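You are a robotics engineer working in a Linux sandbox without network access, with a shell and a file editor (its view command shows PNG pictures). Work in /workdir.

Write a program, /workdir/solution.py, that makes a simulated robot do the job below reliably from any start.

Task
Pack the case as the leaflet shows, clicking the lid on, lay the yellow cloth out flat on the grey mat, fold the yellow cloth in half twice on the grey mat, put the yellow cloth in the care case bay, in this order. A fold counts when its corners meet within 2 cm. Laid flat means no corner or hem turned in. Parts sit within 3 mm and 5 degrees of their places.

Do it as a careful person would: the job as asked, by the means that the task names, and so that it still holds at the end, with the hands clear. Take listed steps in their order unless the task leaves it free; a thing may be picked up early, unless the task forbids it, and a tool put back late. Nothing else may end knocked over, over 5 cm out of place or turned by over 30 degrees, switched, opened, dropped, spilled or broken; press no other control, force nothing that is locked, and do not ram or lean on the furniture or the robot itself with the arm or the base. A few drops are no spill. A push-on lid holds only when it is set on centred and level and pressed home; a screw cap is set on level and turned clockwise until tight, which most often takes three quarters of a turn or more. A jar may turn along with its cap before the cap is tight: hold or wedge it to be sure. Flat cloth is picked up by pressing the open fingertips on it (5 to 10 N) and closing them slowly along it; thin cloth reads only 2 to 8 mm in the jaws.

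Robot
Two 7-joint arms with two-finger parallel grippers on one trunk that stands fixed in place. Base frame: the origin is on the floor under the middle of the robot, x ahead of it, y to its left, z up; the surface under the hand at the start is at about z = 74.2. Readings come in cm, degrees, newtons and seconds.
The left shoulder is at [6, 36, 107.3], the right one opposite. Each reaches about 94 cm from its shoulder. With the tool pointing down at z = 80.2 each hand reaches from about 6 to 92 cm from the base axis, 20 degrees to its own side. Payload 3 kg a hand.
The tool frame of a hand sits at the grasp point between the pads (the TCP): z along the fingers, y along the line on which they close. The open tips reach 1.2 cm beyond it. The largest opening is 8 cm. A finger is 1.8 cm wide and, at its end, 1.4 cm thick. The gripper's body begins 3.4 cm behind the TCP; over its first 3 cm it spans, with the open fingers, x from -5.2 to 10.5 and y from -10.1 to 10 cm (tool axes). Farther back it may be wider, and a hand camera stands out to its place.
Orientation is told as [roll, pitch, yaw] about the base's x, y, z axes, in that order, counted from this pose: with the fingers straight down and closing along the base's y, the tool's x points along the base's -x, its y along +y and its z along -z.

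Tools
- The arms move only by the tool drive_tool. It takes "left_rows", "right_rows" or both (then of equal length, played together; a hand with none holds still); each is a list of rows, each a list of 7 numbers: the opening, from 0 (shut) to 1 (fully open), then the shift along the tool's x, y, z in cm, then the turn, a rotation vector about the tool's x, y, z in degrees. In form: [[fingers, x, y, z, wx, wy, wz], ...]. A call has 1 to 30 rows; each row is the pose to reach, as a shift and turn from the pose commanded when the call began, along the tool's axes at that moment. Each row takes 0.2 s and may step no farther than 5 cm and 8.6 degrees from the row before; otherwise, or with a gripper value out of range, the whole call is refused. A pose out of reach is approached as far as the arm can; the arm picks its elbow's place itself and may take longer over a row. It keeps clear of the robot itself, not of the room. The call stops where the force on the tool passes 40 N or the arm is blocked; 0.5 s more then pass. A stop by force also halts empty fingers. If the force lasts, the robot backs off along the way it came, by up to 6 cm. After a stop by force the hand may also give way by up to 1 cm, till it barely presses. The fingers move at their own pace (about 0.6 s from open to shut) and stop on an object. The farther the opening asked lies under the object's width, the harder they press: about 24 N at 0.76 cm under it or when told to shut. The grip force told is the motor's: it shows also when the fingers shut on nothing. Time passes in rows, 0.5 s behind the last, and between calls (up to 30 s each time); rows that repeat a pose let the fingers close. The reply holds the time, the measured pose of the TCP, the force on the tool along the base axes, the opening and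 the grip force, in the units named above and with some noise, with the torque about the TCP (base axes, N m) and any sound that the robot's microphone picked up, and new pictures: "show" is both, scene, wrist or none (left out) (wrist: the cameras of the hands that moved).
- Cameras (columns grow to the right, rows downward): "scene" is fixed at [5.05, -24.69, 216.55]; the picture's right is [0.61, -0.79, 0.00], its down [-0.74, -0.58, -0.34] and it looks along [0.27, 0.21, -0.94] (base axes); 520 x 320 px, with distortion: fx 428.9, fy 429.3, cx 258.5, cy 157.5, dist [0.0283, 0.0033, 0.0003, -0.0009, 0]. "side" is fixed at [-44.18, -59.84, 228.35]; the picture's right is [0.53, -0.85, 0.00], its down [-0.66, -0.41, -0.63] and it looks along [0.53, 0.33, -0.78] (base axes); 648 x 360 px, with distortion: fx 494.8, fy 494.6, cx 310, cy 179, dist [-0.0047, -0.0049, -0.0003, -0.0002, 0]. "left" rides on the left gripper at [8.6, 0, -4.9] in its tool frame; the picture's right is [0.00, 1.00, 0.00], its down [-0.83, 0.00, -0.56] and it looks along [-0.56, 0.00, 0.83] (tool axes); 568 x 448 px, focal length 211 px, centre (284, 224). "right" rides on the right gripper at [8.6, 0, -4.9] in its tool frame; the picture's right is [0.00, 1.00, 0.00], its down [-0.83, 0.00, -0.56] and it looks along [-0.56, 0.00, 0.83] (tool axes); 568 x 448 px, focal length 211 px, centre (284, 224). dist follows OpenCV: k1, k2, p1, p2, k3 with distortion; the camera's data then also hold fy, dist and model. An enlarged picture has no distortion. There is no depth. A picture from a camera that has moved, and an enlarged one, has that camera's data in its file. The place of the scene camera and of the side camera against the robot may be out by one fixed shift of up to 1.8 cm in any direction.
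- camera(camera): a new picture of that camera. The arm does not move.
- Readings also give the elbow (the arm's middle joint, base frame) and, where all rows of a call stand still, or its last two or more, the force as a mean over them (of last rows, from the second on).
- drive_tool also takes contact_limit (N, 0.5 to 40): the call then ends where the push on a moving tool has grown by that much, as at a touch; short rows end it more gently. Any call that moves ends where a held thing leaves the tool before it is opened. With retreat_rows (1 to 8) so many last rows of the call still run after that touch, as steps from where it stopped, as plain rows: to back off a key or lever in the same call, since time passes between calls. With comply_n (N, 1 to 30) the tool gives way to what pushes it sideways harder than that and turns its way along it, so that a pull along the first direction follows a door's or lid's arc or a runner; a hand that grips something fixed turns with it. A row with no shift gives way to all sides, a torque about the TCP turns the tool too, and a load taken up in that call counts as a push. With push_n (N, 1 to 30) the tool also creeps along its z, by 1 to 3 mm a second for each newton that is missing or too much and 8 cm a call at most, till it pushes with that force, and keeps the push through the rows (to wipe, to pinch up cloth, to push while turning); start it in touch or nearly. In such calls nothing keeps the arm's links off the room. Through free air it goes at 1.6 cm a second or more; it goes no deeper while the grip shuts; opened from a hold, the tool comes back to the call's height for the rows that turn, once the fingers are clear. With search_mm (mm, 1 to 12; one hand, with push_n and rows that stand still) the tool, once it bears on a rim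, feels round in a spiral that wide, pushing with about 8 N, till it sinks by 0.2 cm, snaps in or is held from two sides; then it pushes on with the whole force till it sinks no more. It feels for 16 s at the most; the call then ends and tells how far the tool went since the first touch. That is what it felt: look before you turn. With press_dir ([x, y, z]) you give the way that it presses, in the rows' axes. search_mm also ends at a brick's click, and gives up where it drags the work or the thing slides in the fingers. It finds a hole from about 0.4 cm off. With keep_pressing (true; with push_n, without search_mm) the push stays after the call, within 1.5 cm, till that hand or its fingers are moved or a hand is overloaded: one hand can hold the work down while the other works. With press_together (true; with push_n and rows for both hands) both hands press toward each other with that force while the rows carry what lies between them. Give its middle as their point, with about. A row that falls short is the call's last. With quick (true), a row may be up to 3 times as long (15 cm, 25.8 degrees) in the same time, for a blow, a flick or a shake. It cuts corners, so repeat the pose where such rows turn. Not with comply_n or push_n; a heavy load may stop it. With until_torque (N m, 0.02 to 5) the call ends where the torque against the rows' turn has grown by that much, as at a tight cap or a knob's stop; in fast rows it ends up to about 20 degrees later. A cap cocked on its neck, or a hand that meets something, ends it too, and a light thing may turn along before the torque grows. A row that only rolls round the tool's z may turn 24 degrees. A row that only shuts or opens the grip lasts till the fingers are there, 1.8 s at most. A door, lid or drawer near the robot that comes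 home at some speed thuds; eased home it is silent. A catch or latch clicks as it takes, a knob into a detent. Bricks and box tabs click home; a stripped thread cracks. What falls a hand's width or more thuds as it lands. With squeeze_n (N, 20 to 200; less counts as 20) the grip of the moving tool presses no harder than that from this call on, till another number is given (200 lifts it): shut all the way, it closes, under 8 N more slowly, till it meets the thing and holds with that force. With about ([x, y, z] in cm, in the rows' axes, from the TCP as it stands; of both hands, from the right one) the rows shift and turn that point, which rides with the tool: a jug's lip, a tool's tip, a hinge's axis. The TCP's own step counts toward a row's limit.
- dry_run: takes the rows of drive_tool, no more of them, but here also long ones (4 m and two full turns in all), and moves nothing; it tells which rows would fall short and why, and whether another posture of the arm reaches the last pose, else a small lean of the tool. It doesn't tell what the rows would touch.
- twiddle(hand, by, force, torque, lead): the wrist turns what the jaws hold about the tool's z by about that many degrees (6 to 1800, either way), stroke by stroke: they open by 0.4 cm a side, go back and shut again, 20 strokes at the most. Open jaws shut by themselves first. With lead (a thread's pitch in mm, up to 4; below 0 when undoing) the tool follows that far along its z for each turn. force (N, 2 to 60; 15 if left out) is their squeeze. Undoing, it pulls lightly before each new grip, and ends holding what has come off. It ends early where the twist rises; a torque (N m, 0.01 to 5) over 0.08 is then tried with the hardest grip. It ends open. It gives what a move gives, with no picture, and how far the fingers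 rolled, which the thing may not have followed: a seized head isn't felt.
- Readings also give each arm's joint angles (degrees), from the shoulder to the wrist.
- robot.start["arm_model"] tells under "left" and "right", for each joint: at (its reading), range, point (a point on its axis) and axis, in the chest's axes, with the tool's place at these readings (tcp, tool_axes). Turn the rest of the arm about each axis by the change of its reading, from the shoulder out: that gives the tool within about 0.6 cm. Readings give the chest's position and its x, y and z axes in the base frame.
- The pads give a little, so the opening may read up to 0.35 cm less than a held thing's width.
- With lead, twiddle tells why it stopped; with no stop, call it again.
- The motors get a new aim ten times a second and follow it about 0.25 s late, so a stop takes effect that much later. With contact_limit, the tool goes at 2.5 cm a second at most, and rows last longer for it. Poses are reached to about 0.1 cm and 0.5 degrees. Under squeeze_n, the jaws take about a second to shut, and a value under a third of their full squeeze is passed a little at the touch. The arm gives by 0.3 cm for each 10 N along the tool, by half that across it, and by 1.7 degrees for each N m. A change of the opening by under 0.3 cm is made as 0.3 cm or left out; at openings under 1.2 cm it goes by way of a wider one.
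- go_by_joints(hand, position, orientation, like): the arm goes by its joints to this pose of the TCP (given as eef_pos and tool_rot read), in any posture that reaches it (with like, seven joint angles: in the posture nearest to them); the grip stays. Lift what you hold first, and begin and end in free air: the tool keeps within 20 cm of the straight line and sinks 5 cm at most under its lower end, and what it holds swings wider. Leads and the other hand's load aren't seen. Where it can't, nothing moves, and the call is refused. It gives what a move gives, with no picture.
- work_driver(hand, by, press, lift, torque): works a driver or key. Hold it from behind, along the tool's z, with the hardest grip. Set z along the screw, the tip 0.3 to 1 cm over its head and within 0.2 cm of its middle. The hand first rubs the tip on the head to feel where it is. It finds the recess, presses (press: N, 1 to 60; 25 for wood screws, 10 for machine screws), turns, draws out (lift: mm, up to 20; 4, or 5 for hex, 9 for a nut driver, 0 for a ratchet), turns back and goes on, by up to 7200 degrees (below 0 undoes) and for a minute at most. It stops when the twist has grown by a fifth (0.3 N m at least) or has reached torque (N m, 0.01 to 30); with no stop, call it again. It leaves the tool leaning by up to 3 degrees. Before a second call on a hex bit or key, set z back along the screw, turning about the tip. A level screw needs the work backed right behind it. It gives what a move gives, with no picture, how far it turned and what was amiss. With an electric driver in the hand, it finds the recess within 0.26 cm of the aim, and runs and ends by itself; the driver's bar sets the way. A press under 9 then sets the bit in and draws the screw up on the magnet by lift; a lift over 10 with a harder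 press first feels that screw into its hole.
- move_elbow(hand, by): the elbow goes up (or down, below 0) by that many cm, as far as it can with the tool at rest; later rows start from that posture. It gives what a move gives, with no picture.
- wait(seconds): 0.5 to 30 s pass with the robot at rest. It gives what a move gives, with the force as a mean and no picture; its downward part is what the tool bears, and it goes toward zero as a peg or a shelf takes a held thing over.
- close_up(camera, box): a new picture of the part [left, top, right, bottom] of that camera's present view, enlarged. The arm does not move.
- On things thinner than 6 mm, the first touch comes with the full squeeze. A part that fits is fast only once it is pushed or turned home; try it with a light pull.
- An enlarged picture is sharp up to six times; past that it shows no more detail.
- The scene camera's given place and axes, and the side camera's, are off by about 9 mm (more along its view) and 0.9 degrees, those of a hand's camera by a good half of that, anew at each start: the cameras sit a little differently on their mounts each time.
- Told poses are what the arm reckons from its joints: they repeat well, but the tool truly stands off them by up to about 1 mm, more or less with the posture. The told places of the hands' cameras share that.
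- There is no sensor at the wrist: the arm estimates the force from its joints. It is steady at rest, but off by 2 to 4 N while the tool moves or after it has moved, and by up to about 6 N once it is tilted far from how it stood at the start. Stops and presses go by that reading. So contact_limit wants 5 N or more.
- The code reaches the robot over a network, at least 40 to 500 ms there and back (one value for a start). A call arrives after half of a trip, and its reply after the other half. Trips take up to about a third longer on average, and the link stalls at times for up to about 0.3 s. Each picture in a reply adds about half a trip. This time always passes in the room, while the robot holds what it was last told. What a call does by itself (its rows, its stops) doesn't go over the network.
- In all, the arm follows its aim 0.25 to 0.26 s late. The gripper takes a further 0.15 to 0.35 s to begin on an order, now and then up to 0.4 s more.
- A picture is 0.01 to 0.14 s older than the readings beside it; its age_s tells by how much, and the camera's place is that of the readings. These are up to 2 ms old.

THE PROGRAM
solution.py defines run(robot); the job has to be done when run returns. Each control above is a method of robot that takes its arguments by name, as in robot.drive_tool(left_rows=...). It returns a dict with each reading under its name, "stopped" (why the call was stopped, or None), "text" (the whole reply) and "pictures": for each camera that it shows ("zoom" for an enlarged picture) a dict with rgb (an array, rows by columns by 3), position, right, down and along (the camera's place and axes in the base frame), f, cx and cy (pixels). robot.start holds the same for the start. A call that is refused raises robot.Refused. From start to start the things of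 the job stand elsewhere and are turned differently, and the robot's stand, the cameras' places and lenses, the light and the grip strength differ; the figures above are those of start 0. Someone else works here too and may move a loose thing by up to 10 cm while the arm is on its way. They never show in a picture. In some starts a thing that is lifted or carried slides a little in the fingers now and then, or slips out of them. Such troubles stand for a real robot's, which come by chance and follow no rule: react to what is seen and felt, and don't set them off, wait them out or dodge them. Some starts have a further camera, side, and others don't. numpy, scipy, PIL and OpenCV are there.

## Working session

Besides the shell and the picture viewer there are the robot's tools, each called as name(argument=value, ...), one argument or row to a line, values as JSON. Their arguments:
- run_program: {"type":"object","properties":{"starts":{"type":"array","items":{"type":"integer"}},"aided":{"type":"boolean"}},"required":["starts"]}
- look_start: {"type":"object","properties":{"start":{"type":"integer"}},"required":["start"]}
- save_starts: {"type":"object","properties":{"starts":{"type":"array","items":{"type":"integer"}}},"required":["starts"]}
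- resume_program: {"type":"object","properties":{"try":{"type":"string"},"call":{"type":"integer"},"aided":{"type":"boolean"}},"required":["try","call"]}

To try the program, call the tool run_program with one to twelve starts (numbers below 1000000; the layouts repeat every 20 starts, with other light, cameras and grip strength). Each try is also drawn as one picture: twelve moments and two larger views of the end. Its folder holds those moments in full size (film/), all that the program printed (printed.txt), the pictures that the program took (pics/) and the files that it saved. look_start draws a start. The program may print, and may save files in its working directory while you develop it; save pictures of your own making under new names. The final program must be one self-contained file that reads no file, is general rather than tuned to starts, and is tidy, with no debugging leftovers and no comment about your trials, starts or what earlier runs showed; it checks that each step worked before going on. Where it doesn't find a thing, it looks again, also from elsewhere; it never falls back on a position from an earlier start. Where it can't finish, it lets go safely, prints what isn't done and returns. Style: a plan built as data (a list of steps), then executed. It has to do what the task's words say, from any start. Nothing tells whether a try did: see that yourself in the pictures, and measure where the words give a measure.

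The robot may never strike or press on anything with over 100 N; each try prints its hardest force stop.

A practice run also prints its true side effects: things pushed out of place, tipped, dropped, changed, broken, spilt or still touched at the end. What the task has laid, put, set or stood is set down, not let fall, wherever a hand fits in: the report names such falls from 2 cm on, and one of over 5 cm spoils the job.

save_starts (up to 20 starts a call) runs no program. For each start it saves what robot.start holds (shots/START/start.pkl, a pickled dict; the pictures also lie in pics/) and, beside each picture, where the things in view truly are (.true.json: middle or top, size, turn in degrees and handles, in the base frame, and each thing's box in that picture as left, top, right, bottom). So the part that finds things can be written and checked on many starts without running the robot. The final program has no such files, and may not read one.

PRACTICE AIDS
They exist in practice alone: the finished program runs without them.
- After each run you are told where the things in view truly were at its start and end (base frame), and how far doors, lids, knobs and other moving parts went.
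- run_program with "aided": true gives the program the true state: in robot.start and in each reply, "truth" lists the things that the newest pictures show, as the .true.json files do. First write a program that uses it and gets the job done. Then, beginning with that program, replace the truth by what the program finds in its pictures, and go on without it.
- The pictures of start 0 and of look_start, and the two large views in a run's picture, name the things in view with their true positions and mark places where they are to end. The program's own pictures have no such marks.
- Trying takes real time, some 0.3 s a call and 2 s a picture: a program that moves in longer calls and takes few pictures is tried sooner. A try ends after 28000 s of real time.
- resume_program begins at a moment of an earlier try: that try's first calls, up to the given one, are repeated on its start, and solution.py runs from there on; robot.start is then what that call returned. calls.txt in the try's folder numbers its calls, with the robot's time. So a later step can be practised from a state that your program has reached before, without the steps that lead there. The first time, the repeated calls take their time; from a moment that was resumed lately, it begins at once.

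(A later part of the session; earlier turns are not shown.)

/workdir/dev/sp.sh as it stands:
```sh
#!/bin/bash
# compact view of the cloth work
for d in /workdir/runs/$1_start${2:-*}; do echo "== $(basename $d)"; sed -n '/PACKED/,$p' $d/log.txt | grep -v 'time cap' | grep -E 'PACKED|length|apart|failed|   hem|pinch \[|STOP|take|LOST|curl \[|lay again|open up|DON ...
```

run_program(
  starts=[40,41,42,43,44,65,46,48,51,52,57,78],
  aided=true,
)

```text
start 40: the program ran to its end; ended at 1018 s after 482 calls; force stops 0; side effects: none; picture: runs/098_start40/film.png
truly, at the start (base frame, cm): polish bottle middle [37.8, 37.2, 78.4], turned -79.0 degrees; wax tin middle [44.9, 41.0, 75.8], turned 169.0 degrees; rouge stick middle [46.4, 23.5, 77.0], turned -100.0 degrees; wax brush middle [54.3, 19.7, 77.8], turned 28.0 degrees; red lid middle [35.2, 18.0, 74.6], turned -126.0 degrees; yellow cloth middle [58.6, 31.5, 75.8], its own corners [[55.6, 42.4, 74.1], [55.5, 33.3, 74.1], [69.1, 23.7, 74.1], [48.5, 27.6, 74.1]], 30% lying open; grey mat top [51.0, -3.5, 74.2], turned -90.0 degrees; care case bay top [44.1, -36.0, 74.6], turned -90.0 degrees; leaflet middle [79.4, -28.9, 87.3], turned -107.0 degrees; pine care case middle [48.0, -36.0, 75.7], turned -90.0 degrees
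truly, at the end (base frame, cm): polish bottle middle [58.2, -27.9, 78.9], turned -79.0 degrees; wax tin middle [58.1, -34.5, 76.4], turned -40.0 degrees; rouge stick middle [57.9, -40.6, 77.6], turned -101.0 degrees; wax brush middle [57.7, -45.4, 78.4], turned 68.0 degrees; red lid middle [58.1, -34.5, 77.9], turned -126.0 degrees; yellow cloth middle [53.6, -0.9, 74.5], its own corners [[41.8, 15.9, 74.1], [66.7, 9.0, 74.3], [66.0, -16.3, 74.7], [37.7, -13.0, 74.3]], 91% lying open; grey mat top [51.0, -3.5, 74.2], turned -90.0 degrees; care case bay top [44.1, -36.1, 74.6], turned -91.0 degrees; pine care case middle [48.0, -36.2, 75.7], turned -91.0 degrees
Could not fold the cloth in half again: the corners of the cloth do not meet.
Could not lay the cloth out flat on the mat: time cap.
Could not lay the cloth out flat on the mat: time cap.
Could not lay the cloth out flat on the mat: time cap.
Could not lay the cloth out flat on the mat: time cap.
Could not lay the cloth out flat on the mat: time cap.
Could not lay the cloth out flat on the mat: time cap.
Not done: lay the cloth out flat on the mat; fold the cloth in half; fold the cloth in half again; put the cloth in the bay.

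start 41: the program ran to its end; ended at 985 s after 470 calls; force stops 5, the hardest at 40 N; side effects: none; picture: runs/098_start41/film.png
truly, at the start (base frame, cm): polish bottle middle [37.3, 26.9, 78.4], turned 141.0 degrees; wax tin middle [50.1, 24.1, 75.8], turned -174.0 degrees; rouge stick middle [46.9, 15.7, 77.0], turned 0.0 degrees; wax brush middle [57.0, 41.8, 77.8], turned -4.0 degrees; red lid middle [40.0, 19.2, 74.6], turned 136.0 degrees; yellow cloth middle [67.3, 26.6, 75.8], its own corners [[66.8, 38.0, 74.1], [64.7, 29.4, 74.6], [75.9, 17.9, 74.1], [64.2, 23.6, 74.1]], 26% lying open; grey mat top [56.0, -8.5, 74.2], turned -90.0 degrees; care case bay top [49.1, -41.0, 74.6], turned -90.0 degrees; leaflet middle [84.9, -26.7, 87.3], turned -100.0 degrees; pine care case middle [53.0, -41.0, 75.7], turned -90.0 degrees
truly, at the end (base frame, cm): polish bottle middle [63.1, -32.5, 78.9], turned 143.0 degrees; wax tin middle [63.1, -39.0, 76.4], turned 56.0 degrees; rouge stick middle [63.0, -45.1, 77.6], turned 0.0 degrees; wax brush middle [63.0, -50.0, 78.4], turned -5.0 degrees; red lid middle [63.1, -39.0, 77.9], turned 155.0 degrees; yellow cloth middle [52.4, -7.6, 74.3], its own corners [[37.5, -21.6, 74.3], [40.8, 4.9, 74.3], [67.4, 6.9, 74.3], [64.6, -20.2, 74.3]], 98% lying open; grey mat top [56.0, -8.5, 74.2], turned -90.0 degrees; care case bay top [49.1, -41.0, 74.6], turned -90.0 degrees; pine care case middle [53.1, -41.0, 75.7], turned -90.0 degrees
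Could not lay the cloth out flat on the mat: time cap.
Could not lay the cloth out flat on the mat: time cap.
Could not lay the cloth out flat on the mat: time cap.
Could not lay the cloth out flat on the mat: time cap.
Could not lay the cloth out flat on the mat: time cap.
Could not lay the cloth out flat on the mat: time cap.
Could not lay the cloth out flat on the mat: time cap.
Not done: lay the cloth out flat on the mat; fold the cloth in half; fold the cloth in half again; put the cloth in the bay.

start 42: the program ran to its end; ended at 1446 s after 622 calls; force stops 1, the hardest at 40 N; side effects: none; picture: runs/098_start42/film.png
truly, at the start (base frame, cm): polish bottle middle [33.0, 26.7, 78.4], turned -7.0 degrees; wax tin middle [34.6, 38.3, 75.8], turned -123.0 degrees; rouge stick middle [49.3, 21.5, 77.0], turned -122.0 degrees; wax brush middle [46.2, 16.4, 77.8], turned -159.0 degrees; red lid middle [36.5, 18.3, 74.6], turned -36.0 degrees; yellow cloth middle [63.1, 24.0, 75.8], its own corners [[60.5, 36.4, 74.1], [61.2, 27.0, 74.1], [71.1, 18.2, 74.1], [72.2, 18.9, 74.1]], 23% lying open; grey mat top [51.0, -8.5, 74.2], turned -90.0 degrees; care case bay top [44.1, -41.0, 74.6], turned -90.0 degrees; pine care case middle [48.0, -41.0, 75.7], turned -90.0 degrees; leaflet middle [83.4, -40.0, 87.3], turned -98.0 degrees
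truly, at the end (base frame, cm): polish bottle middle [58.0, -32.4, 78.9], turned -6.0 degrees; wax tin middle [58.1, -39.0, 76.4], turned 18.0 degrees; rouge stick middle [58.0, -45.1, 77.6], turned -123.0 degrees; wax brush middle [58.0, -50.0, 78.4], turned 171.0 degrees; red lid middle [58.1, -39.0, 77.9], turned -148.0 degrees; yellow cloth middle [45.6, -1.4, 74.5], its own corners [[37.8, 5.4, 74.6], [39.0, 5.2, 75.0], [39.9, 5.6, 74.3], [38.1, 4.3, 74.3]], 26% lying open; grey mat top [51.0, -8.5, 74.2], turned -90.0 degrees; care case bay top [44.1, -41.0, 74.6], turned -90.0 degrees; pine care case middle [48.0, -41.0, 75.7], turned -90.0 degrees
Could not put the cloth in the bay: the folded cloth could not be pinched.
Could not lay the cloth out flat on the mat: time cap.
Could not lay the cloth out flat on the mat: time cap.
Could not lay the cloth out flat on the mat: time cap.
Could not lay the cloth out flat on the mat: time cap.
Could not lay the cloth out flat on the mat: time cap.
Could not lay the cloth out flat on the mat: time cap.
Not done: lay the cloth out flat on the mat; fold the cloth in half; fold the cloth in half again; put the cloth in the bay.

start 43: the program ran to its end; ended at 1100 s after 534 calls; force stops 0; side effects: none; picture: runs/098_start43/film.png
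truly, at the start (base frame, cm): polish bottle middle [63.3, 25.2, 78.4], turned -7.0 degrees; wax tin middle [40.9, 22.5, 75.8], turned 0.0 degrees; rouge stick middle [45.1, 37.7, 77.0], turned 1.0 degrees; wax brush middle [51.7, 29.7, 77.8], turned -151.0 degrees; red lid middle [43.5, 30.4, 74.6], turned 31.0 degrees; yellow cloth middle [73.1, 35.9, 75.9], its own corners [[72.0, 48.5, 74.5], [69.4, 39.0, 75.8], [81.6, 27.6, 74.1], [68.7, 32.2, 74.1]], 22% lying open; grey mat top [61.0, 1.5, 74.2], turned -90.0 degrees; care case bay top [54.1, -31.0, 74.6], turned -90.0 degrees; pine care case middle [58.0, -31.0, 75.7], turned -90.0 degrees; leaflet middle [90.8, -20.4, 87.3], turned -90.0 degrees
truly, at the end (base frame, cm): polish bottle middle [68.0, -22.5, 78.9], turned -7.0 degrees; wax tin middle [68.1, -29.0, 76.4], turned -1.0 degrees; rouge stick middle [68.0, -35.1, 77.6], turned 2.0 degrees; wax brush middle [68.0, -40.0, 78.4], turned -151.0 degrees; red lid middle [68.1, -29.0, 77.9], turned 30.0 degrees; yellow cloth middle [52.7, -31.5, 75.3], its own corners [[59.1, -24.5, 74.7], [56.6, -24.3, 75.0], [58.8, -24.0, 75.5], [59.0, -24.3, 75.5]], 24% lying open; grey mat top [61.0, 1.5, 74.2], turned -90.0 degrees; care case bay top [54.1, -31.0, 74.6], turned -90.0 degrees; pine care case middle [58.0, -31.0, 75.7], turned -90.0 degrees
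The job is done.

start 44: the program ran to its end; ended at 1436 s after 743 calls; force stops 26, the hardest at 62 N; side effects: none; picture: runs/098_start44/film.png
truly, at the start (base frame, cm): polish bottle middle [34.4, 31.3, 78.4], turned 97.0 degrees; wax tin middle [31.8, 9.9, 75.8], turned 87.0 degrees; rouge stick middle [53.9, 8.3, 77.0], turned 69.0 degrees; wax brush middle [47.4, 15.8, 77.8], turned -155.0 degrees; red lid middle [39.7, 13.4, 74.6], turned 93.0 degrees; yellow cloth middle [60.4, 19.4, 76.1], its own corners [[56.4, 30.2, 74.1], [56.2, 20.6, 74.6], [70.2, 15.6, 74.1], [53.8, 10.5, 74.1]], 25% lying open; grey mat top [51.0, -13.5, 74.2], turned -90.0 degrees; care case bay top [44.1, -46.0, 74.6], turned -90.0 degrees; leaflet middle [80.3, -47.3, 87.3], turned -93.0 degrees; pine care case middle [48.0, -46.0, 75.7], turned -90.0 degrees
truly, at the end (base frame, cm): polish bottle middle [58.0, -37.4, 78.9], turned 97.0 degrees; wax tin middle [58.1, -44.0, 76.4], turned 120.0 degrees; rouge stick middle [58.0, -50.1, 77.6], turned 33.0 degrees; wax brush middle [58.0, -55.0, 78.4], turned -155.0 degrees; red lid middle [58.1, -44.0, 77.9], turned 74.0 degrees; yellow cloth middle [52.6, -7.8, 74.6], its own corners [[65.4, -21.2, 74.6], [37.4, -18.7, 74.3], [41.8, -8.2, 74.7], [63.3, 4.8, 75.4]], 74% lying open; grey mat top [51.0, -13.5, 74.2], turned -90.0 degrees; care case bay top [44.1, -46.0, 74.6], turned -90.0 degrees; pine care case middle [48.0, -46.0, 75.7], turned -90.0 degrees
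Could not fold the cloth in half again: the strip could not be pinched.
Could not lay the cloth out flat on the mat: time cap.
Could not lay the cloth out flat on the mat: time cap.
Could not lay the cloth out flat on the mat: time cap.
Could not lay the cloth out flat on the mat: time cap.
Could not lay the cloth out flat on the mat: time cap.
Could not lay the cloth out flat on the mat: time cap.
Not done: lay the cloth out flat on the mat; fold the cloth in half; fold the cloth in half again; put the cloth in the bay.

start 65: the program ran to its end; ended at 1039 s after 438 calls; force stops 0; side effects: none; picture: runs/098_start65/film.png
truly, at the start (base frame, cm): polish bottle middle [57.5, 39.1, 78.4], turned 156.0 degrees; wax tin middle [51.6, 24.8, 75.8], turned -152.0 degrees; rouge stick middle [54.3, 34.0, 77.0], turned 98.0 degrees; wax brush middle [60.4, 20.5, 77.8], turned -131.0 degrees; red lid middle [42.4, 21.0, 74.6], turned -146.0 degrees; yellow cloth middle [67.4, 28.1, 75.9], its own corners [[64.9, 39.4, 74.1], [64.1, 29.2, 74.1], [77.6, 22.0, 74.1], [59.1, 21.8, 74.8]], 28% lying open; grey mat top [61.0, -3.5, 74.2], turned -90.0 degrees; care case bay top [54.1, -36.0, 74.6], turned -90.0 degrees; leaflet middle [93.5, -22.9, 87.3], turned -91.0 degrees; pine care case middle [58.0, -36.0, 75.7], turned -90.0 degrees
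truly, at the end (base frame, cm): polish bottle middle [67.9, -27.4, 78.9], turned 145.0 degrees; wax tin middle [68.1, -34.0, 76.4], turned -152.0 degrees; rouge stick middle [68.0, -40.1, 77.6], turned 97.0 degrees; wax brush middle [68.0, -45.0, 78.4], turned -150.0 degrees; red lid middle [68.1, -34.0, 77.9], turned -146.0 degrees; yellow cloth middle [62.7, -2.1, 74.4], its own corners [[48.4, 12.6, 74.3], [75.9, 10.6, 74.3], [74.7, -15.8, 74.3], [53.0, -11.8, 74.3]], 94% lying open; grey mat top [61.0, -3.5, 74.2], turned -90.0 degrees; care case bay top [54.1, -36.0, 74.6], turned -90.0 degrees; pine care case middle [58.0, -36.0, 75.7], turned -90.0 degrees
Could not fold the cloth in half again: the corners of the cloth do not meet.
Could not lay the cloth out flat on the mat: time cap.
Could not lay the cloth out flat on the mat: time cap.
Could not lay the cloth out flat on the mat: time cap.
Could not lay the cloth out flat on the mat: time cap.
Could not lay the cloth out flat on the mat: time cap.
Could not lay the cloth out flat on the mat: time cap.
Not done: lay the cloth out flat on the mat; fold the cloth in half; fold the cloth in half again; put the cloth in the bay.

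start 46: the program ran to its end; ended at 1243 s after 565 calls; force stops 0; side effects: none; picture: runs/098_start46/film.png
truly, at the start (base frame, cm): polish bottle middle [42.7, 40.0, 78.4], turned 128.0 degrees; wax tin middle [53.2, 22.8, 75.8], turned -165.0 degrees; rouge stick middle [52.3, 30.7, 77.0], turned 33.0 degrees; wax brush middle [45.3, 49.5, 77.8], turned 98.0 degrees; red lid middle [44.8, 32.0, 74.6], turned 33.0 degrees; yellow cloth middle [62.5, 35.7, 76.0], its own corners [[59.2, 47.8, 74.4], [59.8, 36.8, 74.3], [73.1, 30.6, 74.1], [53.3, 32.4, 74.1]], 29% lying open; grey mat top [56.0, 1.5, 74.2], turned -90.0 degrees; care case bay top [49.1, -31.0, 74.6], turned -90.0 degrees; pine care case middle [53.0, -31.0, 75.7], turned -90.0 degrees
truly, at the end (base frame, cm): polish bottle middle [63.1, -22.3, 78.9], turned 126.0 degrees; wax tin middle [63.1, -29.0, 76.4], turned 146.0 degrees; rouge stick middle [63.0, -35.0, 77.6], turned 123.0 degrees; wax brush middle [63.0, -40.0, 78.4], turned 98.0 degrees; red lid middle [63.1, -29.0, 77.9], turned 35.0 degrees; yellow cloth middle [49.9, -31.0, 75.0], its own corners [[57.3, -23.6, 74.8], [56.1, -26.0, 75.0], [57.2, -25.4, 74.7], [56.7, -23.6, 74.7]], 26% lying open; grey mat top [56.0, 1.5, 74.2], turned -90.0 degrees; care case bay top [49.1, -31.0, 74.6], turned -90.0 degrees; pine care case middle [53.0, -31.0, 75.7], turned -90.0 degrees
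The job is done.

start 48: the program ran to its end; ended at 1126 s after 567 calls; force stops 16, the hardest at 40 N; side effects: none; picture: runs/098_start48/film.png
truly, at the start (base frame, cm): polish bottle middle [39.2, 32.8, 78.4], turned -4.0 degrees; wax tin middle [33.6, 7.4, 75.8], turned 56.0 degrees; rouge stick middle [29.1, 17.1, 77.0], turned -134.0 degrees; wax brush middle [47.7, 32.6, 77.8], turned -133.0 degrees; red lid middle [42.6, 18.5, 74.6], turned -93.0 degrees; yellow cloth middle [57.8, 19.0, 76.3], its own corners [[51.4, 28.2, 74.1], [56.8, 20.7, 74.3], [68.1, 16.8, 74.1], [57.9, 16.8, 81.8]], 21% lying open; grey mat top [46.0, -13.5, 74.2], turned -90.0 degrees; care case bay top [39.1, -46.0, 74.6], turned -90.0 degrees; leaflet middle [77.4, -39.4, 87.3], turned -101.0 degrees
truly, at the end (base frame, cm): polish bottle middle [53.0, -37.4, 78.9], turned -5.0 degrees; wax tin middle [53.1, -44.0, 76.4], turned 56.0 degrees; rouge stick middle [53.0, -50.1, 77.6], turned -134.0 degrees; wax brush middle [52.9, -55.0, 78.4], turned -133.0 degrees; red lid middle [53.1, -44.0, 77.9], turned 48.0 degrees; yellow cloth middle [39.2, -46.4, 74.9], its own corners [[45.9, -39.4, 75.0], [45.5, -39.4, 74.9], [45.7, -39.5, 74.8], [45.6, -39.5, 74.7]], 25% lying open; grey mat top [46.0, -13.5, 74.2], turned -90.0 degrees; care case bay top [39.1, -46.0, 74.6], turned -90.0 degrees; pine care case middle [43.0, -46.0, 75.7], turned -90.0 degrees
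The job is done.

start 51: the program ran to its end; ended at 1225 s after 579 calls; force stops 2, the hardest at 40 N; side effects: none; picture: runs/098_start51/film.png
truly, at the start (base frame, cm): polish bottle middle [40.5, 31.8, 78.4], turned -170.0 degrees; wax tin middle [42.5, 18.3, 75.8], turned 30.0 degrees; rouge stick middle [33.3, 2.8, 77.0], turned -67.0 degrees; wax brush middle [33.2, 15.2, 77.8], turned 154.0 degrees; red lid middle [31.4, 9.0, 74.6], turned -81.0 degrees; yellow cloth middle [51.9, 19.4, 76.1], its own corners [[48.3, 30.5, 74.1], [48.0, 20.5, 75.5], [61.7, 16.5, 74.1], [43.1, 12.5, 74.1]], 27% lying open; grey mat top [46.0, -18.5, 74.2], turned -90.0 degrees; care case bay top [39.1, -51.0, 74.6], turned -90.0 degrees; pine care case middle [43.0, -51.0, 75.7], turned -90.0 degrees; leaflet middle [80.3, -42.3, 87.3], turned -94.0 degrees
truly, at the end (base frame, cm): polish bottle middle [53.0, -42.4, 78.9], turned -169.0 degrees; wax tin middle [53.1, -49.0, 76.4], turned -139.0 degrees; rouge stick middle [53.0, -55.1, 77.6], turned -67.0 degrees; wax brush middle [53.1, -60.0, 78.4], turned 135.0 degrees; red lid middle [53.1, -49.0, 77.9], turned -82.0 degrees; yellow cloth middle [51.5, -11.9, 74.7], its own corners [[35.7, -14.6, 75.7], [58.6, -21.2, 75.7], [59.5, 5.9, 74.1], [59.9, -19.0, 74.3]], 49% lying open; grey mat top [46.0, -18.5, 74.2], turned -90.0 degrees; care case bay top [39.1, -51.0, 74.6], turned -90.0 degrees; pine care case middle [43.0, -51.0, 75.7], turned -90.0 degrees
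Could not fold the cloth in half again: the strip could not be pinched.
Could not lay the cloth out flat on the mat: time cap.
Could not lay the cloth out flat on the mat: time cap.
Could not lay the cloth out flat on the mat: time cap.
Could not lay the cloth out flat on the mat: time cap.
Could not lay the cloth out flat on the mat: time cap.
Could not lay the cloth out flat on the mat: time cap.
Not done: lay the cloth out flat on the mat; fold the cloth in half; fold the cloth in half again; put the cloth in the bay.

start 52: the program ran to its end; ended at 1694 s after 708 calls; force stops 0; side effects: none; picture: runs/098_start52/film.png
truly, at the start (base frame, cm): polish bottle middle [46.3, 13.5, 78.4], turned 70.0 degrees; wax tin middle [36.3, 15.0, 75.8], turned -177.0 degrees; rouge stick middle [50.1, 7.6, 77.0], turned 98.0 degrees; wax brush middle [54.9, 11.0, 77.8], turned 166.0 degrees; red lid middle [35.4, 4.6, 74.6], turned 115.0 degrees; yellow cloth middle [68.0, 17.3, 75.8], its own corners [[64.8, 30.5, 74.8], [64.4, 19.1, 75.4], [78.5, 9.2, 74.1], [60.7, 16.9, 74.1]], 30% lying open; grey mat top [56.0, -18.5, 74.2], turned -90.0 degrees; care case bay top [49.1, -51.0, 74.6], turned -90.0 degrees; pine care case middle [53.0, -51.0, 75.7], turned -90.0 degrees
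truly, at the end (base frame, cm): polish bottle middle [63.0, -42.4, 78.9], turned 80.0 degrees; wax tin middle [63.1, -49.0, 76.4], turned -177.0 degrees; rouge stick middle [63.0, -55.1, 77.6], turned 99.0 degrees; wax brush middle [63.0, -60.0, 78.4], turned 166.0 degrees; red lid middle [63.1, -49.0, 77.9], turned 116.0 degrees; yellow cloth middle [58.4, -7.2, 74.4], its own corners [[73.1, 5.8, 75.0], [68.0, -19.2, 74.3], [42.3, -20.1, 74.3], [47.5, 6.7, 74.1]], 94% lying open; grey mat top [56.0, -18.5, 74.2], turned -90.0 degrees; care case bay top [49.1, -51.0, 74.6], turned -90.0 degrees; pine care case middle [53.0, -51.0, 75.7], turned -90.0 degrees
Could not fold the cloth in half again: the corners of the cloth do not meet.
Could not lay the cloth out flat on the mat: time cap.
Could not lay the cloth out flat on the mat: time cap.
Could not lay the cloth out flat on the mat: time cap.
Could not lay the cloth out flat on the mat: time cap.
Could not lay the cloth out flat on the mat: time cap.
Could not lay the cloth out flat on the mat: time cap.
Not done: lay the cloth out flat on the mat; fold the cloth in half; fold the cloth in half again; put the cloth in the bay.

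start 57: the program ran to its end; ended at 1240 s after 493 calls; force stops 1, the hardest at 40 N; side effects: none; picture: runs/098_start57/film.png
truly, at the start (base frame, cm): polish bottle middle [51.5, 10.8, 78.4], turned -168.0 degrees; wax tin middle [41.4, 16.5, 75.8], turned 177.0 degrees; rouge stick middle [42.0, 5.9, 77.0], turned -105.0 degrees; wax brush middle [46.0, 28.5, 77.8], turned 4.0 degrees; red lid middle [51.6, 1.7, 74.8], turned 53.0 degrees; yellow cloth middle [67.3, 19.4, 75.7], its own corners [[66.4, 30.3, 74.1], [64.6, 21.2, 74.1], [78.0, 12.3, 74.1], [56.1, 14.7, 74.1]], 33% lying open; grey mat top [61.0, -18.5, 74.2], turned -90.0 degrees; care case bay top [54.1, -51.0, 74.6], turned -90.0 degrees; pine care case middle [58.0, -51.0, 75.7], turned -90.0 degrees; leaflet middle [90.6, -32.6, 87.3], turned -92.0 degrees
truly, at the end (base frame, cm): polish bottle middle [68.9, -55.7, 78.9], turned -147.0 degrees; wax tin middle [71.2, -61.9, 76.4], turned -142.0 degrees; rouge stick middle [73.3, -67.7, 77.6], turned -80.0 degrees; wax brush middle [74.9, -72.3, 78.4], turned 26.0 degrees; red lid middle [71.2, -61.9, 77.9], turned -35.0 degrees; yellow cloth middle [62.7, -6.8, 74.3], its own corners [[76.2, -21.4, 74.5], [47.6, -19.7, 74.3], [48.7, 8.8, 74.1], [77.4, 6.5, 74.1]], 99% lying open; grey mat top [61.0, -18.5, 74.2], turned -90.0 degrees; care case bay top [58.8, -68.6, 74.6], turned -70.0 degrees; pine care case middle [62.5, -67.3, 75.7], turned -70.0 degrees
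Could not put the cloth in the bay: the corners of the cloth do not meet.
Could not lay the cloth out flat on the mat: time cap.
Could not lay the cloth out flat on the mat: time cap.
Could not lay the cloth out flat on the mat: time cap.
Could not lay the cloth out flat on the mat: time cap.
Could not lay the cloth out flat on the mat: time cap.
Could not lay the cloth out flat on the mat: time cap.
Not done: lay the cloth out flat on the mat; fold the cloth in half; fold the cloth in half again; put the cloth in the bay.

start 78: the program ran to its end; ended at 1104 s after 512 calls; force stops 0; side effects: none; picture: runs/098_start78/film.png
truly, at the start (base frame, cm): polish bottle middle [55.7, 20.2, 78.4], turned 29.0 degrees; wax tin middle [51.8, 30.8, 75.8], turned 109.0 degrees; rouge stick middle [69.6, 19.0, 77.0], turned 81.0 degrees; wax brush middle [61.9, 39.5, 77.8], turned -44.0 degrees; red lid middle [47.8, 21.3, 74.6], turned -117.0 degrees; yellow cloth middle [72.7, 28.9, 76.0], its own corners [[70.0, 39.7, 74.1], [68.3, 30.1, 74.1], [84.3, 23.8, 74.1], [66.4, 21.4, 74.1]], 28% lying open; grey mat top [66.0, -3.5, 74.2], turned -90.0 degrees; care case bay top [59.1, -36.0, 74.6], turned -90.0 degrees
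truly, at the end (base frame, cm): polish bottle middle [73.0, -27.3, 78.9], turned 45.0 degrees; wax tin middle [73.1, -33.9, 76.4], turned 159.0 degrees; rouge stick middle [73.0, -40.0, 77.6], turned 32.0 degrees; wax brush middle [73.0, -44.9, 78.4], turned -44.0 degrees; red lid middle [73.1, -33.9, 77.9], turned -124.0 degrees; yellow cloth middle [68.3, -3.2, 74.8], its own corners [[55.7, 7.5, 74.3], [81.3, 9.8, 74.3], [81.5, -16.6, 74.3], [56.9, -13.7, 74.7]], 79% lying open; grey mat top [66.0, -3.5, 74.2], turned -90.0 degrees; care case bay top [59.1, -35.9, 74.6], turned -90.0 degrees
Could not put the cloth in the bay: the corners of the cloth do not meet.
Could not lay the cloth out flat on the mat: time cap.
Could not lay the cloth out flat on the mat: time cap.
Could not lay the cloth out flat on the mat: time cap.
Could not lay the cloth out flat on the mat: time cap.
Could not lay the cloth out flat on the mat: time cap.
Could not lay the cloth out flat on the mat: time cap.
Not done: lay the cloth out flat on the mat; fold the cloth in half; fold the cloth in half again; put the cloth in the bay.
```

```bash
cd /workdir; dev/sp.sh 098
```

```text
== 098_start40
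 PACKED@351|S0.3|OPEN|L-135 c2 0.2=0.23|len 34.15|R90 c0 5.5=0.23|apart 22.97|R135 c1 0.0=0.0|R90 c1 0.1=0.19|S0.83|S0.93|S0.91|S0.97|c0.04|c0.41|c0.16|c0.33|S0.99|curl 37. -16.87 -0.18 true 0 0.4|c0.39|c0.24|c0.37|DONE@636 FLAT=0.23 R 0.23|excess 0.6 0.37 0.97|DONE@687 in half=0.42 R 0.19|excess 0.77 0.89 0.92|TROUBLE@772 in half again the corners of do not meet|S0.25|OPEN|L45 c3 14.2=1.37|len 20.86|L-90 c3 5.7|STOPheld=0.27|len 25.38|L-90 c1 2.3=0.19|len 31.34|R90 c3 5.5=0.19|apart 26.23|R135 c2 0.1=0.27|
== 098_start41
 PACKED@314|S0.25|OPEN|L-135 c2 0.2=0.24|len 33.93|R90 c0 5.5=0.2|apart 22.75|R135 c3 0.4=0.0|R90 c3 1.6=0.22|S0.93|S0.98|S0.98|c0.09|c1.46|curl 70.03 7.37 -0.28 true 2 0.6|c0.52|S0.97|c0.14|c1.64|c0.05|c0.47|S0.98|c0.16|c2.7|c0.08|c0.49|S1.0|c0.1|c1.73|c0.02|c0.31|S0.98|c0.12|c1.64|c0.1|c0.29|S0.99|c0.12|c2.74|curl 73.37 7.34 -0.19 true 2 0.6|c0.29|S0.98|c0.15|c2.59|curl 73.95 6.98 -0.04 true 2 0.3|c0.34|S0.99|c0.22|c2.1|curl 67.38 7.27 -0.07 true 2 0.4|c0.29|S0.98|c0.25|c2.5|c0.18|c0.31|AGAIN -0 -1 0.73T|L-90 c1 0.4=0.22|R90 c0 1.8=0.0|R135 c0 0.3=0.0|R90 c0 0.2|STOP 40 N=0.11|R-180 c0 0.3|STOP 40 N=0.0|FAIL|
== 098_start42
 PACKED@331|S0.21|OPEN|L-135 c0 5.1=0.41|len 22.14|L-90 c2 0.5=0.0|L45 c2 0.3=0.2|len 23.52|L-90 c0 0.3=0.1|L45 c0 0.2=0.17|len 25.79|L-90 c2 0.3=0.24|len 33.82|R90 c0 5.6=0.24|apart 22.64|R135 c3 1.8=0.2|S0.79|AGAIN -0 -1 1.12F|L90 c1 0.5=0.24|R-90 c0 0.6=0.0|R135 c0 0.4=0.0|R-90 c0 0.2|STOP 40 N=0.31|S0.9|S0.97|S0.99|c0.31|c1.54|curl 66.01 7.08 -0.01 true 2 0.2|c0.46|S0.98|c0.38|c2.07|curl 66.29 6.8 -0.04 true 2 0.1|c0.41|S0.98|c0.37|c2.06|c0.03|c0.45|S1.0|c0.42|c1.41|c0.0|c0.46|S0.99|c0.36|c2.01|curl 69.13 5.8 -0.01 true 2 0.1|c0.51|S1.0|c0.24|c1.55|c0.05|c0.4|S0.99|c0.39|c1.69|c0.02|c0.45|S1.0|c0.31|c0.6|curl 68.33 7.22 -0.02 true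 2 0.2|c0.48|DONE@1224 FLAT=0.2 R 0.2|excess 0.73 0.14 0.98|DONE@1276 in half=0.34 R 0.17|excess 0.6 0.1 0.98|DONE@1364 in half again|excess 0.6 0.1 0.97|STOPheld=0.17|excess 0.6 0.2 0.96=0.2|excess 0.8 0.2 0.95=0.2|TROUBLE@1442 in the bay the folded cloth could not be pinched|
== 098_start43
 PACKED@362|S0.21|OPEN|L-135 c2 0.3=0.2|len 34.1|R90 c0 5.5=0.04|R135 c0 5.0=0.2|apart 22.07|R135 c1 0.2|STOPheld=0.0|R90 c1 0.3=0.23|S0.48|OPEN|L0 c3 1.1=0.2|len 28.72|R90 c1 5.4=0.2|apart 24.35|R135 c2 0.3=0.2|S0.6|AGAIN 80 -1 0.83F|L90 c1 0.1=0.2|R-90 c2 0.6=0.0|R135 c2 0.2=0.2|S0.96|S0.99|S1.0|curl 47. -12.23 -0.03 true 2 0.4|c1.29|c0.29|c0.43|S0.99|c0.39|c0.37|c0.23|c0.44|DONE@869 FLAT=0.2 R 0.2|excess 0.32 0.23 0.99|DONE@916 in half|STOPheld=0.27 R 0.2=0.47 R 0.2|excess 0.6 -0.17 0.95|DONE@1048 in half again|excess 0.5 -0.17 0.95|STOPheld=0.31|excess 0.25 0. 0.92|DONE@1096 in the bay|
== 098_start44
 PACKED@412|S0.24|OPEN|L-135 c2 0.1=0.0|L-90 c2 0.1=0.0|L-180 c2 0.1=0.16|len 23.24|L-90 c0 0.2=0.12|L-135 c0 0.5=0.2|len 33.55|R90 c2 5.7=0.16|apart 23.86|R135 c1 1.9=0.2|S0.76|AGAIN -9 -1 1.12F|L90 c3 0.5=0.2|R-90 c2 0.6=0.2|S0.96|S1.0|S1.01|c0.19|c0.43|c0.3|c0.6|DONE@842 FLAT=0.2 R 0.2|excess 1.24 0.46 0.96|DONE@891 in half=0.0 R 0.16=0.27 R 0.16|TROUBLE@1026 in half again the strip could not be pinched|S0.45|AGAIN 97 1 0.71F|L90 c2 0.5=0.23|R90 c0 0.4=0.2|STOP stopped in row 7 R hand: the force on the tool passed its limit at 44 N the readings are from after the None|STOP stopped in row 5 L hand: the force on the tool passed its limit at 44 N the readings are from after the None|STOP stopped in row 5 L hand: the force on the tool passed its limit at 43 N the readings are from after the None|STOP stopped in row 6 L hand: the force on the tool passed its limit at 42 N the readings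 are from after the None|STOP stopped in row 5 R hand: the force on the tool passed its limit at 43 N the readings are from after the None|STOP stopped in row 5 R hand: the force on the tool passed its limit at 42 N the readings are from after the None|STOP stopped in row 4 L hand: the force on the tool passed its limit at 42 N the readings are from after the None|S0.75|AGAIN -1 -1 2.16F|L90 c2 8.5=0.23|R-90 c1 0.6|STOP 40 N=0.0|CLOTH LOST R 41.68 -20.67 77.1|R135 c1 0.5|STOP other arm|STOP other arm|STOP other arm|press: not there|STOP 40 N|R-90 c1 0.1|STOP other arm|STOP 40 N|press: not there|STOP stopped in row 3 R hand: the force on the tool passed its limit at 42 N the readings are from after the None|R-180 c1 0.5|STOP other arm|STOP other arm|STOP other arm|STOP other arm|press: not there|FAIL|
== 098_start46
 PACKED@528|S0.29|OPEN|L-135 c2 0.3=0.23|len 31.75|R90 c0 6.0=0.2|apart 21.91|R135 c1 0.2=0.2|S0.87|S0.92|S0.97|c0.17|c1.69|c0.07|c1.92|S0.98|c0.17|c2.25|c0.21|c2.88|S0.98|c0.38|c3.41|c0.16|c1.57|S0.99|c0.37|c1.81|c0.15|c0.58|S0.98|c0.33|c2.66|c0.08|c0.53|S0.99|c0.26|c0.75|c0.17|c0.23|DONE@1025 FLAT=0.2 R 0.2|excess 0.68 0.1 0.98|DONE@1075 in half=0.3 R 0.17|excess 0.85 0.01 0.94|DONE@1165 in half again|excess 0.9 0.02 0.94=0.17|excess 0.43 0.11 0.94=0.26|excess 0.26 1.36 0.94|DONE@1238 in the bay|
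== 098_start48
 PACKED@308|S0.2|OPEN|L-135 c2 0.2=0.23|len 34.67|R90 c0 5.4=0.0|R135 c0 4.8=0.13|R90 c0 5.1=0.17|apart 21.84|R135 c1 0.1=0.3|S0.78|AGAIN -0 -1 1.46F|L90 c3 5.3=0.23|R-90 c0 0.5=0.0|R135 c0 0.2|STOP 40 N=0.0|R-90 c0 0.2=0.0|R-180 c0 0.2|STOP 40 N|STOP 40 N=0.0|FAIL|S0.77|AGAIN 90 1 0.99F|L-90 c3 5.3=0.26|R90 c2 3.8|STOPheld=0.23|S0.77|AGAIN 4 -1 0.96F|L90 c0 0.3|STOPheld=0.0|L-135 c0 0.3=0.2|R-90 c1 3.4=0.0|R135 c1 0.7|STOP 40 N=0.0|R-90 c1 0.3|STOP 40 N=0.17|S0.9|S0.98|S0.99|c0.66|c0.53|curl 60.63 2.18 -0.18 true 3 0.4|c0.13|DONE@895 FLAT=0.23 R 0.2|excess 0.65 0.17 0.98|DONE@940 in half=0.53 R 0.0|STOP 40 N=0.59 R 0.26|excess 0.39 0.41 0.98|DONE@1076 in half again|excess 0.35 0.4 0.97|STOPheld=0.46|excess 0.36 0.31 0.99|DONE@1124 in the bay|
== 098_start51
 PACKED@441|S0.26|OPEN|L-135 c3 0.2=0.22|len 28.48|L-90 c1 0.2=0.26|len 29.28|R90 c3 5.5=0.29|apart 25.08|R135 c0 0.3=0.99|S0.94|AGAIN -1 -1 0.7F|L90 c2 0.3=0.0|L45 c2 0.2=0.29|R-90 c3 2.6=0.22|S0.97|S1.0|S1.0|c0.24|c0.32|c1.1|c0.04|DONE@814 FLAT=0.22 R 0.22|excess 0.47 0.17 0.98|DONE@863 in half|STOP 40 N=0.35 R 0.0=0.29 R 0.24|TROUBLE@1028 in half again the strip could not be pinched|S0.42|OPEN|L-135 c2 0.4=0.18|len 34.72|R90 c0 5.6=0.18|apart 21.47|R135 c3 0.1=0.0|R90 c3 0.3=0.07|R-180 c3 0.4=0.0|CLOTH LOST R 48.64 0.47 76.2|R90 c3 0.3=0.29|
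== 098_start52
 PACKED@287|S0.29|OPEN|L-135 c2 0.3=0.2|len 33.98|R90 c0 5.5=0.2|apart 20.11|R135 c1 0.3=0.17|STOPheld|lost91|FAIL|S0.34|OPEN|L-135 c3 0.4=0.17|len 27.13|L-90 c1 4.2=0.23|len 29.85|R90 c3 3.3=0.2|apart 24.88|R135 c2 0.3=0.2|S0.95|AGAIN -8 -1 0.5F|L90 c0 0.3=0.0|L-135 c0 0.2=0.17|R-90 c3 6.6=0.0|R135 c3 4.0=0.0|R-90 c3 0.1=0.2|S0.91|S0.97|S0.99|c0.1|c0.04|c0.37|c0.05|S0.98|c0.1|curl 71.97 -31.1 -0.17 true 2 0.4|c2.19|c0.14|S0.98|c0.07|curl 72.52 -30.45 -0.1 true 2 0.4|c3.27|c0.08|S0.98|c0.03|curl 73.01 -29.94 -0.03 true 2 0.3|c2.98|c0.1|S1.0|c0.18|curl 67.85 -31.45 -0.1 true 2 0.4|c0.75|c0.02|DONE@1072 FLAT=0.2 R 0.25|excess 0.77 0.34 0.96|DONE@1126 in half|STOPheld=0.17 R 0.17=0.42 R 0.2|excess 0.72 -0.23 0.91|TROUBLE@1308 in half again the corners of do not meet|S0.25|OPEN|L-135 c2 0.3|STOPheld=0.17|len 25.98|L-90 c2 7.8|STOPheld=0.25|len 25.57|L-90 c3 0.2=0.17|len 32.62|R90 c2 5.6=0.0|R135 c2 5.8=0.0|R90 c2 7.2=0.0|CLOTH LOST R 49.24 -7.27 76.2|R-180 c2 7.4=0.2|apart 22.86|R135 c1 1.7=0.0|R90 c1 1.7=0.2|
== 098_start57
 PACKED@343|S0.31|OPEN|L-135 c2 0.3=0.24|len 34.63|R90 c0 5.6=0.21|apart 23.93|R135 c3 0.2=0.0|R90 c3 0.3=0.22|S0.92|AGAIN -3 -1 1.93F|L90 c1 1.7=0.2|R-90 c0 1.0|STOPheld=0.2|S0.96|S0.99|S1.0|c0.63|c0.9|curl 75.39 -3.37 -0.12 true 2 0.4|c0.44|DONE@696 FLAT=0.25 R 0.24|excess 0.89 0.18 0.97|DONE@755 in half=0.39 R 0.2|excess 0.83 0.28 0.95|DONE@860 in half again|excess 0.77 0.21 0.95|STOPheld=0.2|excess 0.88 0.29 0.92|STOPheld=0.23|STOP 40 N|excess -0.07 0.83 0.85|TROUBLE@944 in the bay the corners of do not meet|S0.23|OPEN|R135 c3 13.3=0.21|L-90 c3 0.2=0.21|len 32.88|R90 c1 5.6=0.23|apart 24.48|R135 c0 0.3=0.0|CLOTH LOST R 63.82 -2.05 76.1|R90 c0 0.2=0.0|R-180 c0 0.2=0.0|R90 c0 0.1=0.2|
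== 098_start65
 PACKED@423|S0.3|OPEN|L-135 c3 1.6=0.28|len 31.15|R90 c1 5.6=0.24|apart 25.42|R135 c0 0.2=0.24|S0.83|S0.99|S0.99|c0.33|c0.09|c0.09|c0.1|DONE@641 FLAT=0.2 R 0.24|excess 0.57 0.18 0.97|DONE@699 in half=0.36 R 0.16|excess 0.4 1.73 0.87|TROUBLE@805 in half again the corners of do not meet|S0.25|OPEN|L-135 c3 14.1=0.0|L-90 c3 14.2=0.2|len 22.76|L-90 c1 0.4=0.2|len 33.45|R90 c3 5.5=0.24|apart 24.83|R135 c2 0.3|STOPheld=0.16|
== 098_start78
 PACKED@439|S0.29|OPEN|L-135 c2 0.3=0.2|len 35.07|R90 c0 5.6=0.2|apart 21.55|R135 c3 1.8=0.0|R90 c3 1.0=0.0|R-180 c3 1.6=0.0|R90 c3 0.6=0.2|S0.89|S0.99|S0.99|c0.24|c0.25|curl 80.52 12.67 -0.16 true 2 0.4|c0.35|DONE@713 FLAT=0.2 R 0.2|excess 0.78 0.16 0.96|DONE@770 in half=0.28 R 0.18=0.4 R 0.4|excess 0.73 0.06 0.96|DONE@944 in half again|excess 0.67 0.07 0.95|STOPheld=0.2|excess 1.06 -0.01 0.91|TROUBLE@973 in the bay the corners of do not meet|S0.24|OPEN|L-135 c0 0.2=0.2|len 33.94|R90 c3 5.5=0.22|apart 23.97|R135 c2 0.7=0.2|
```

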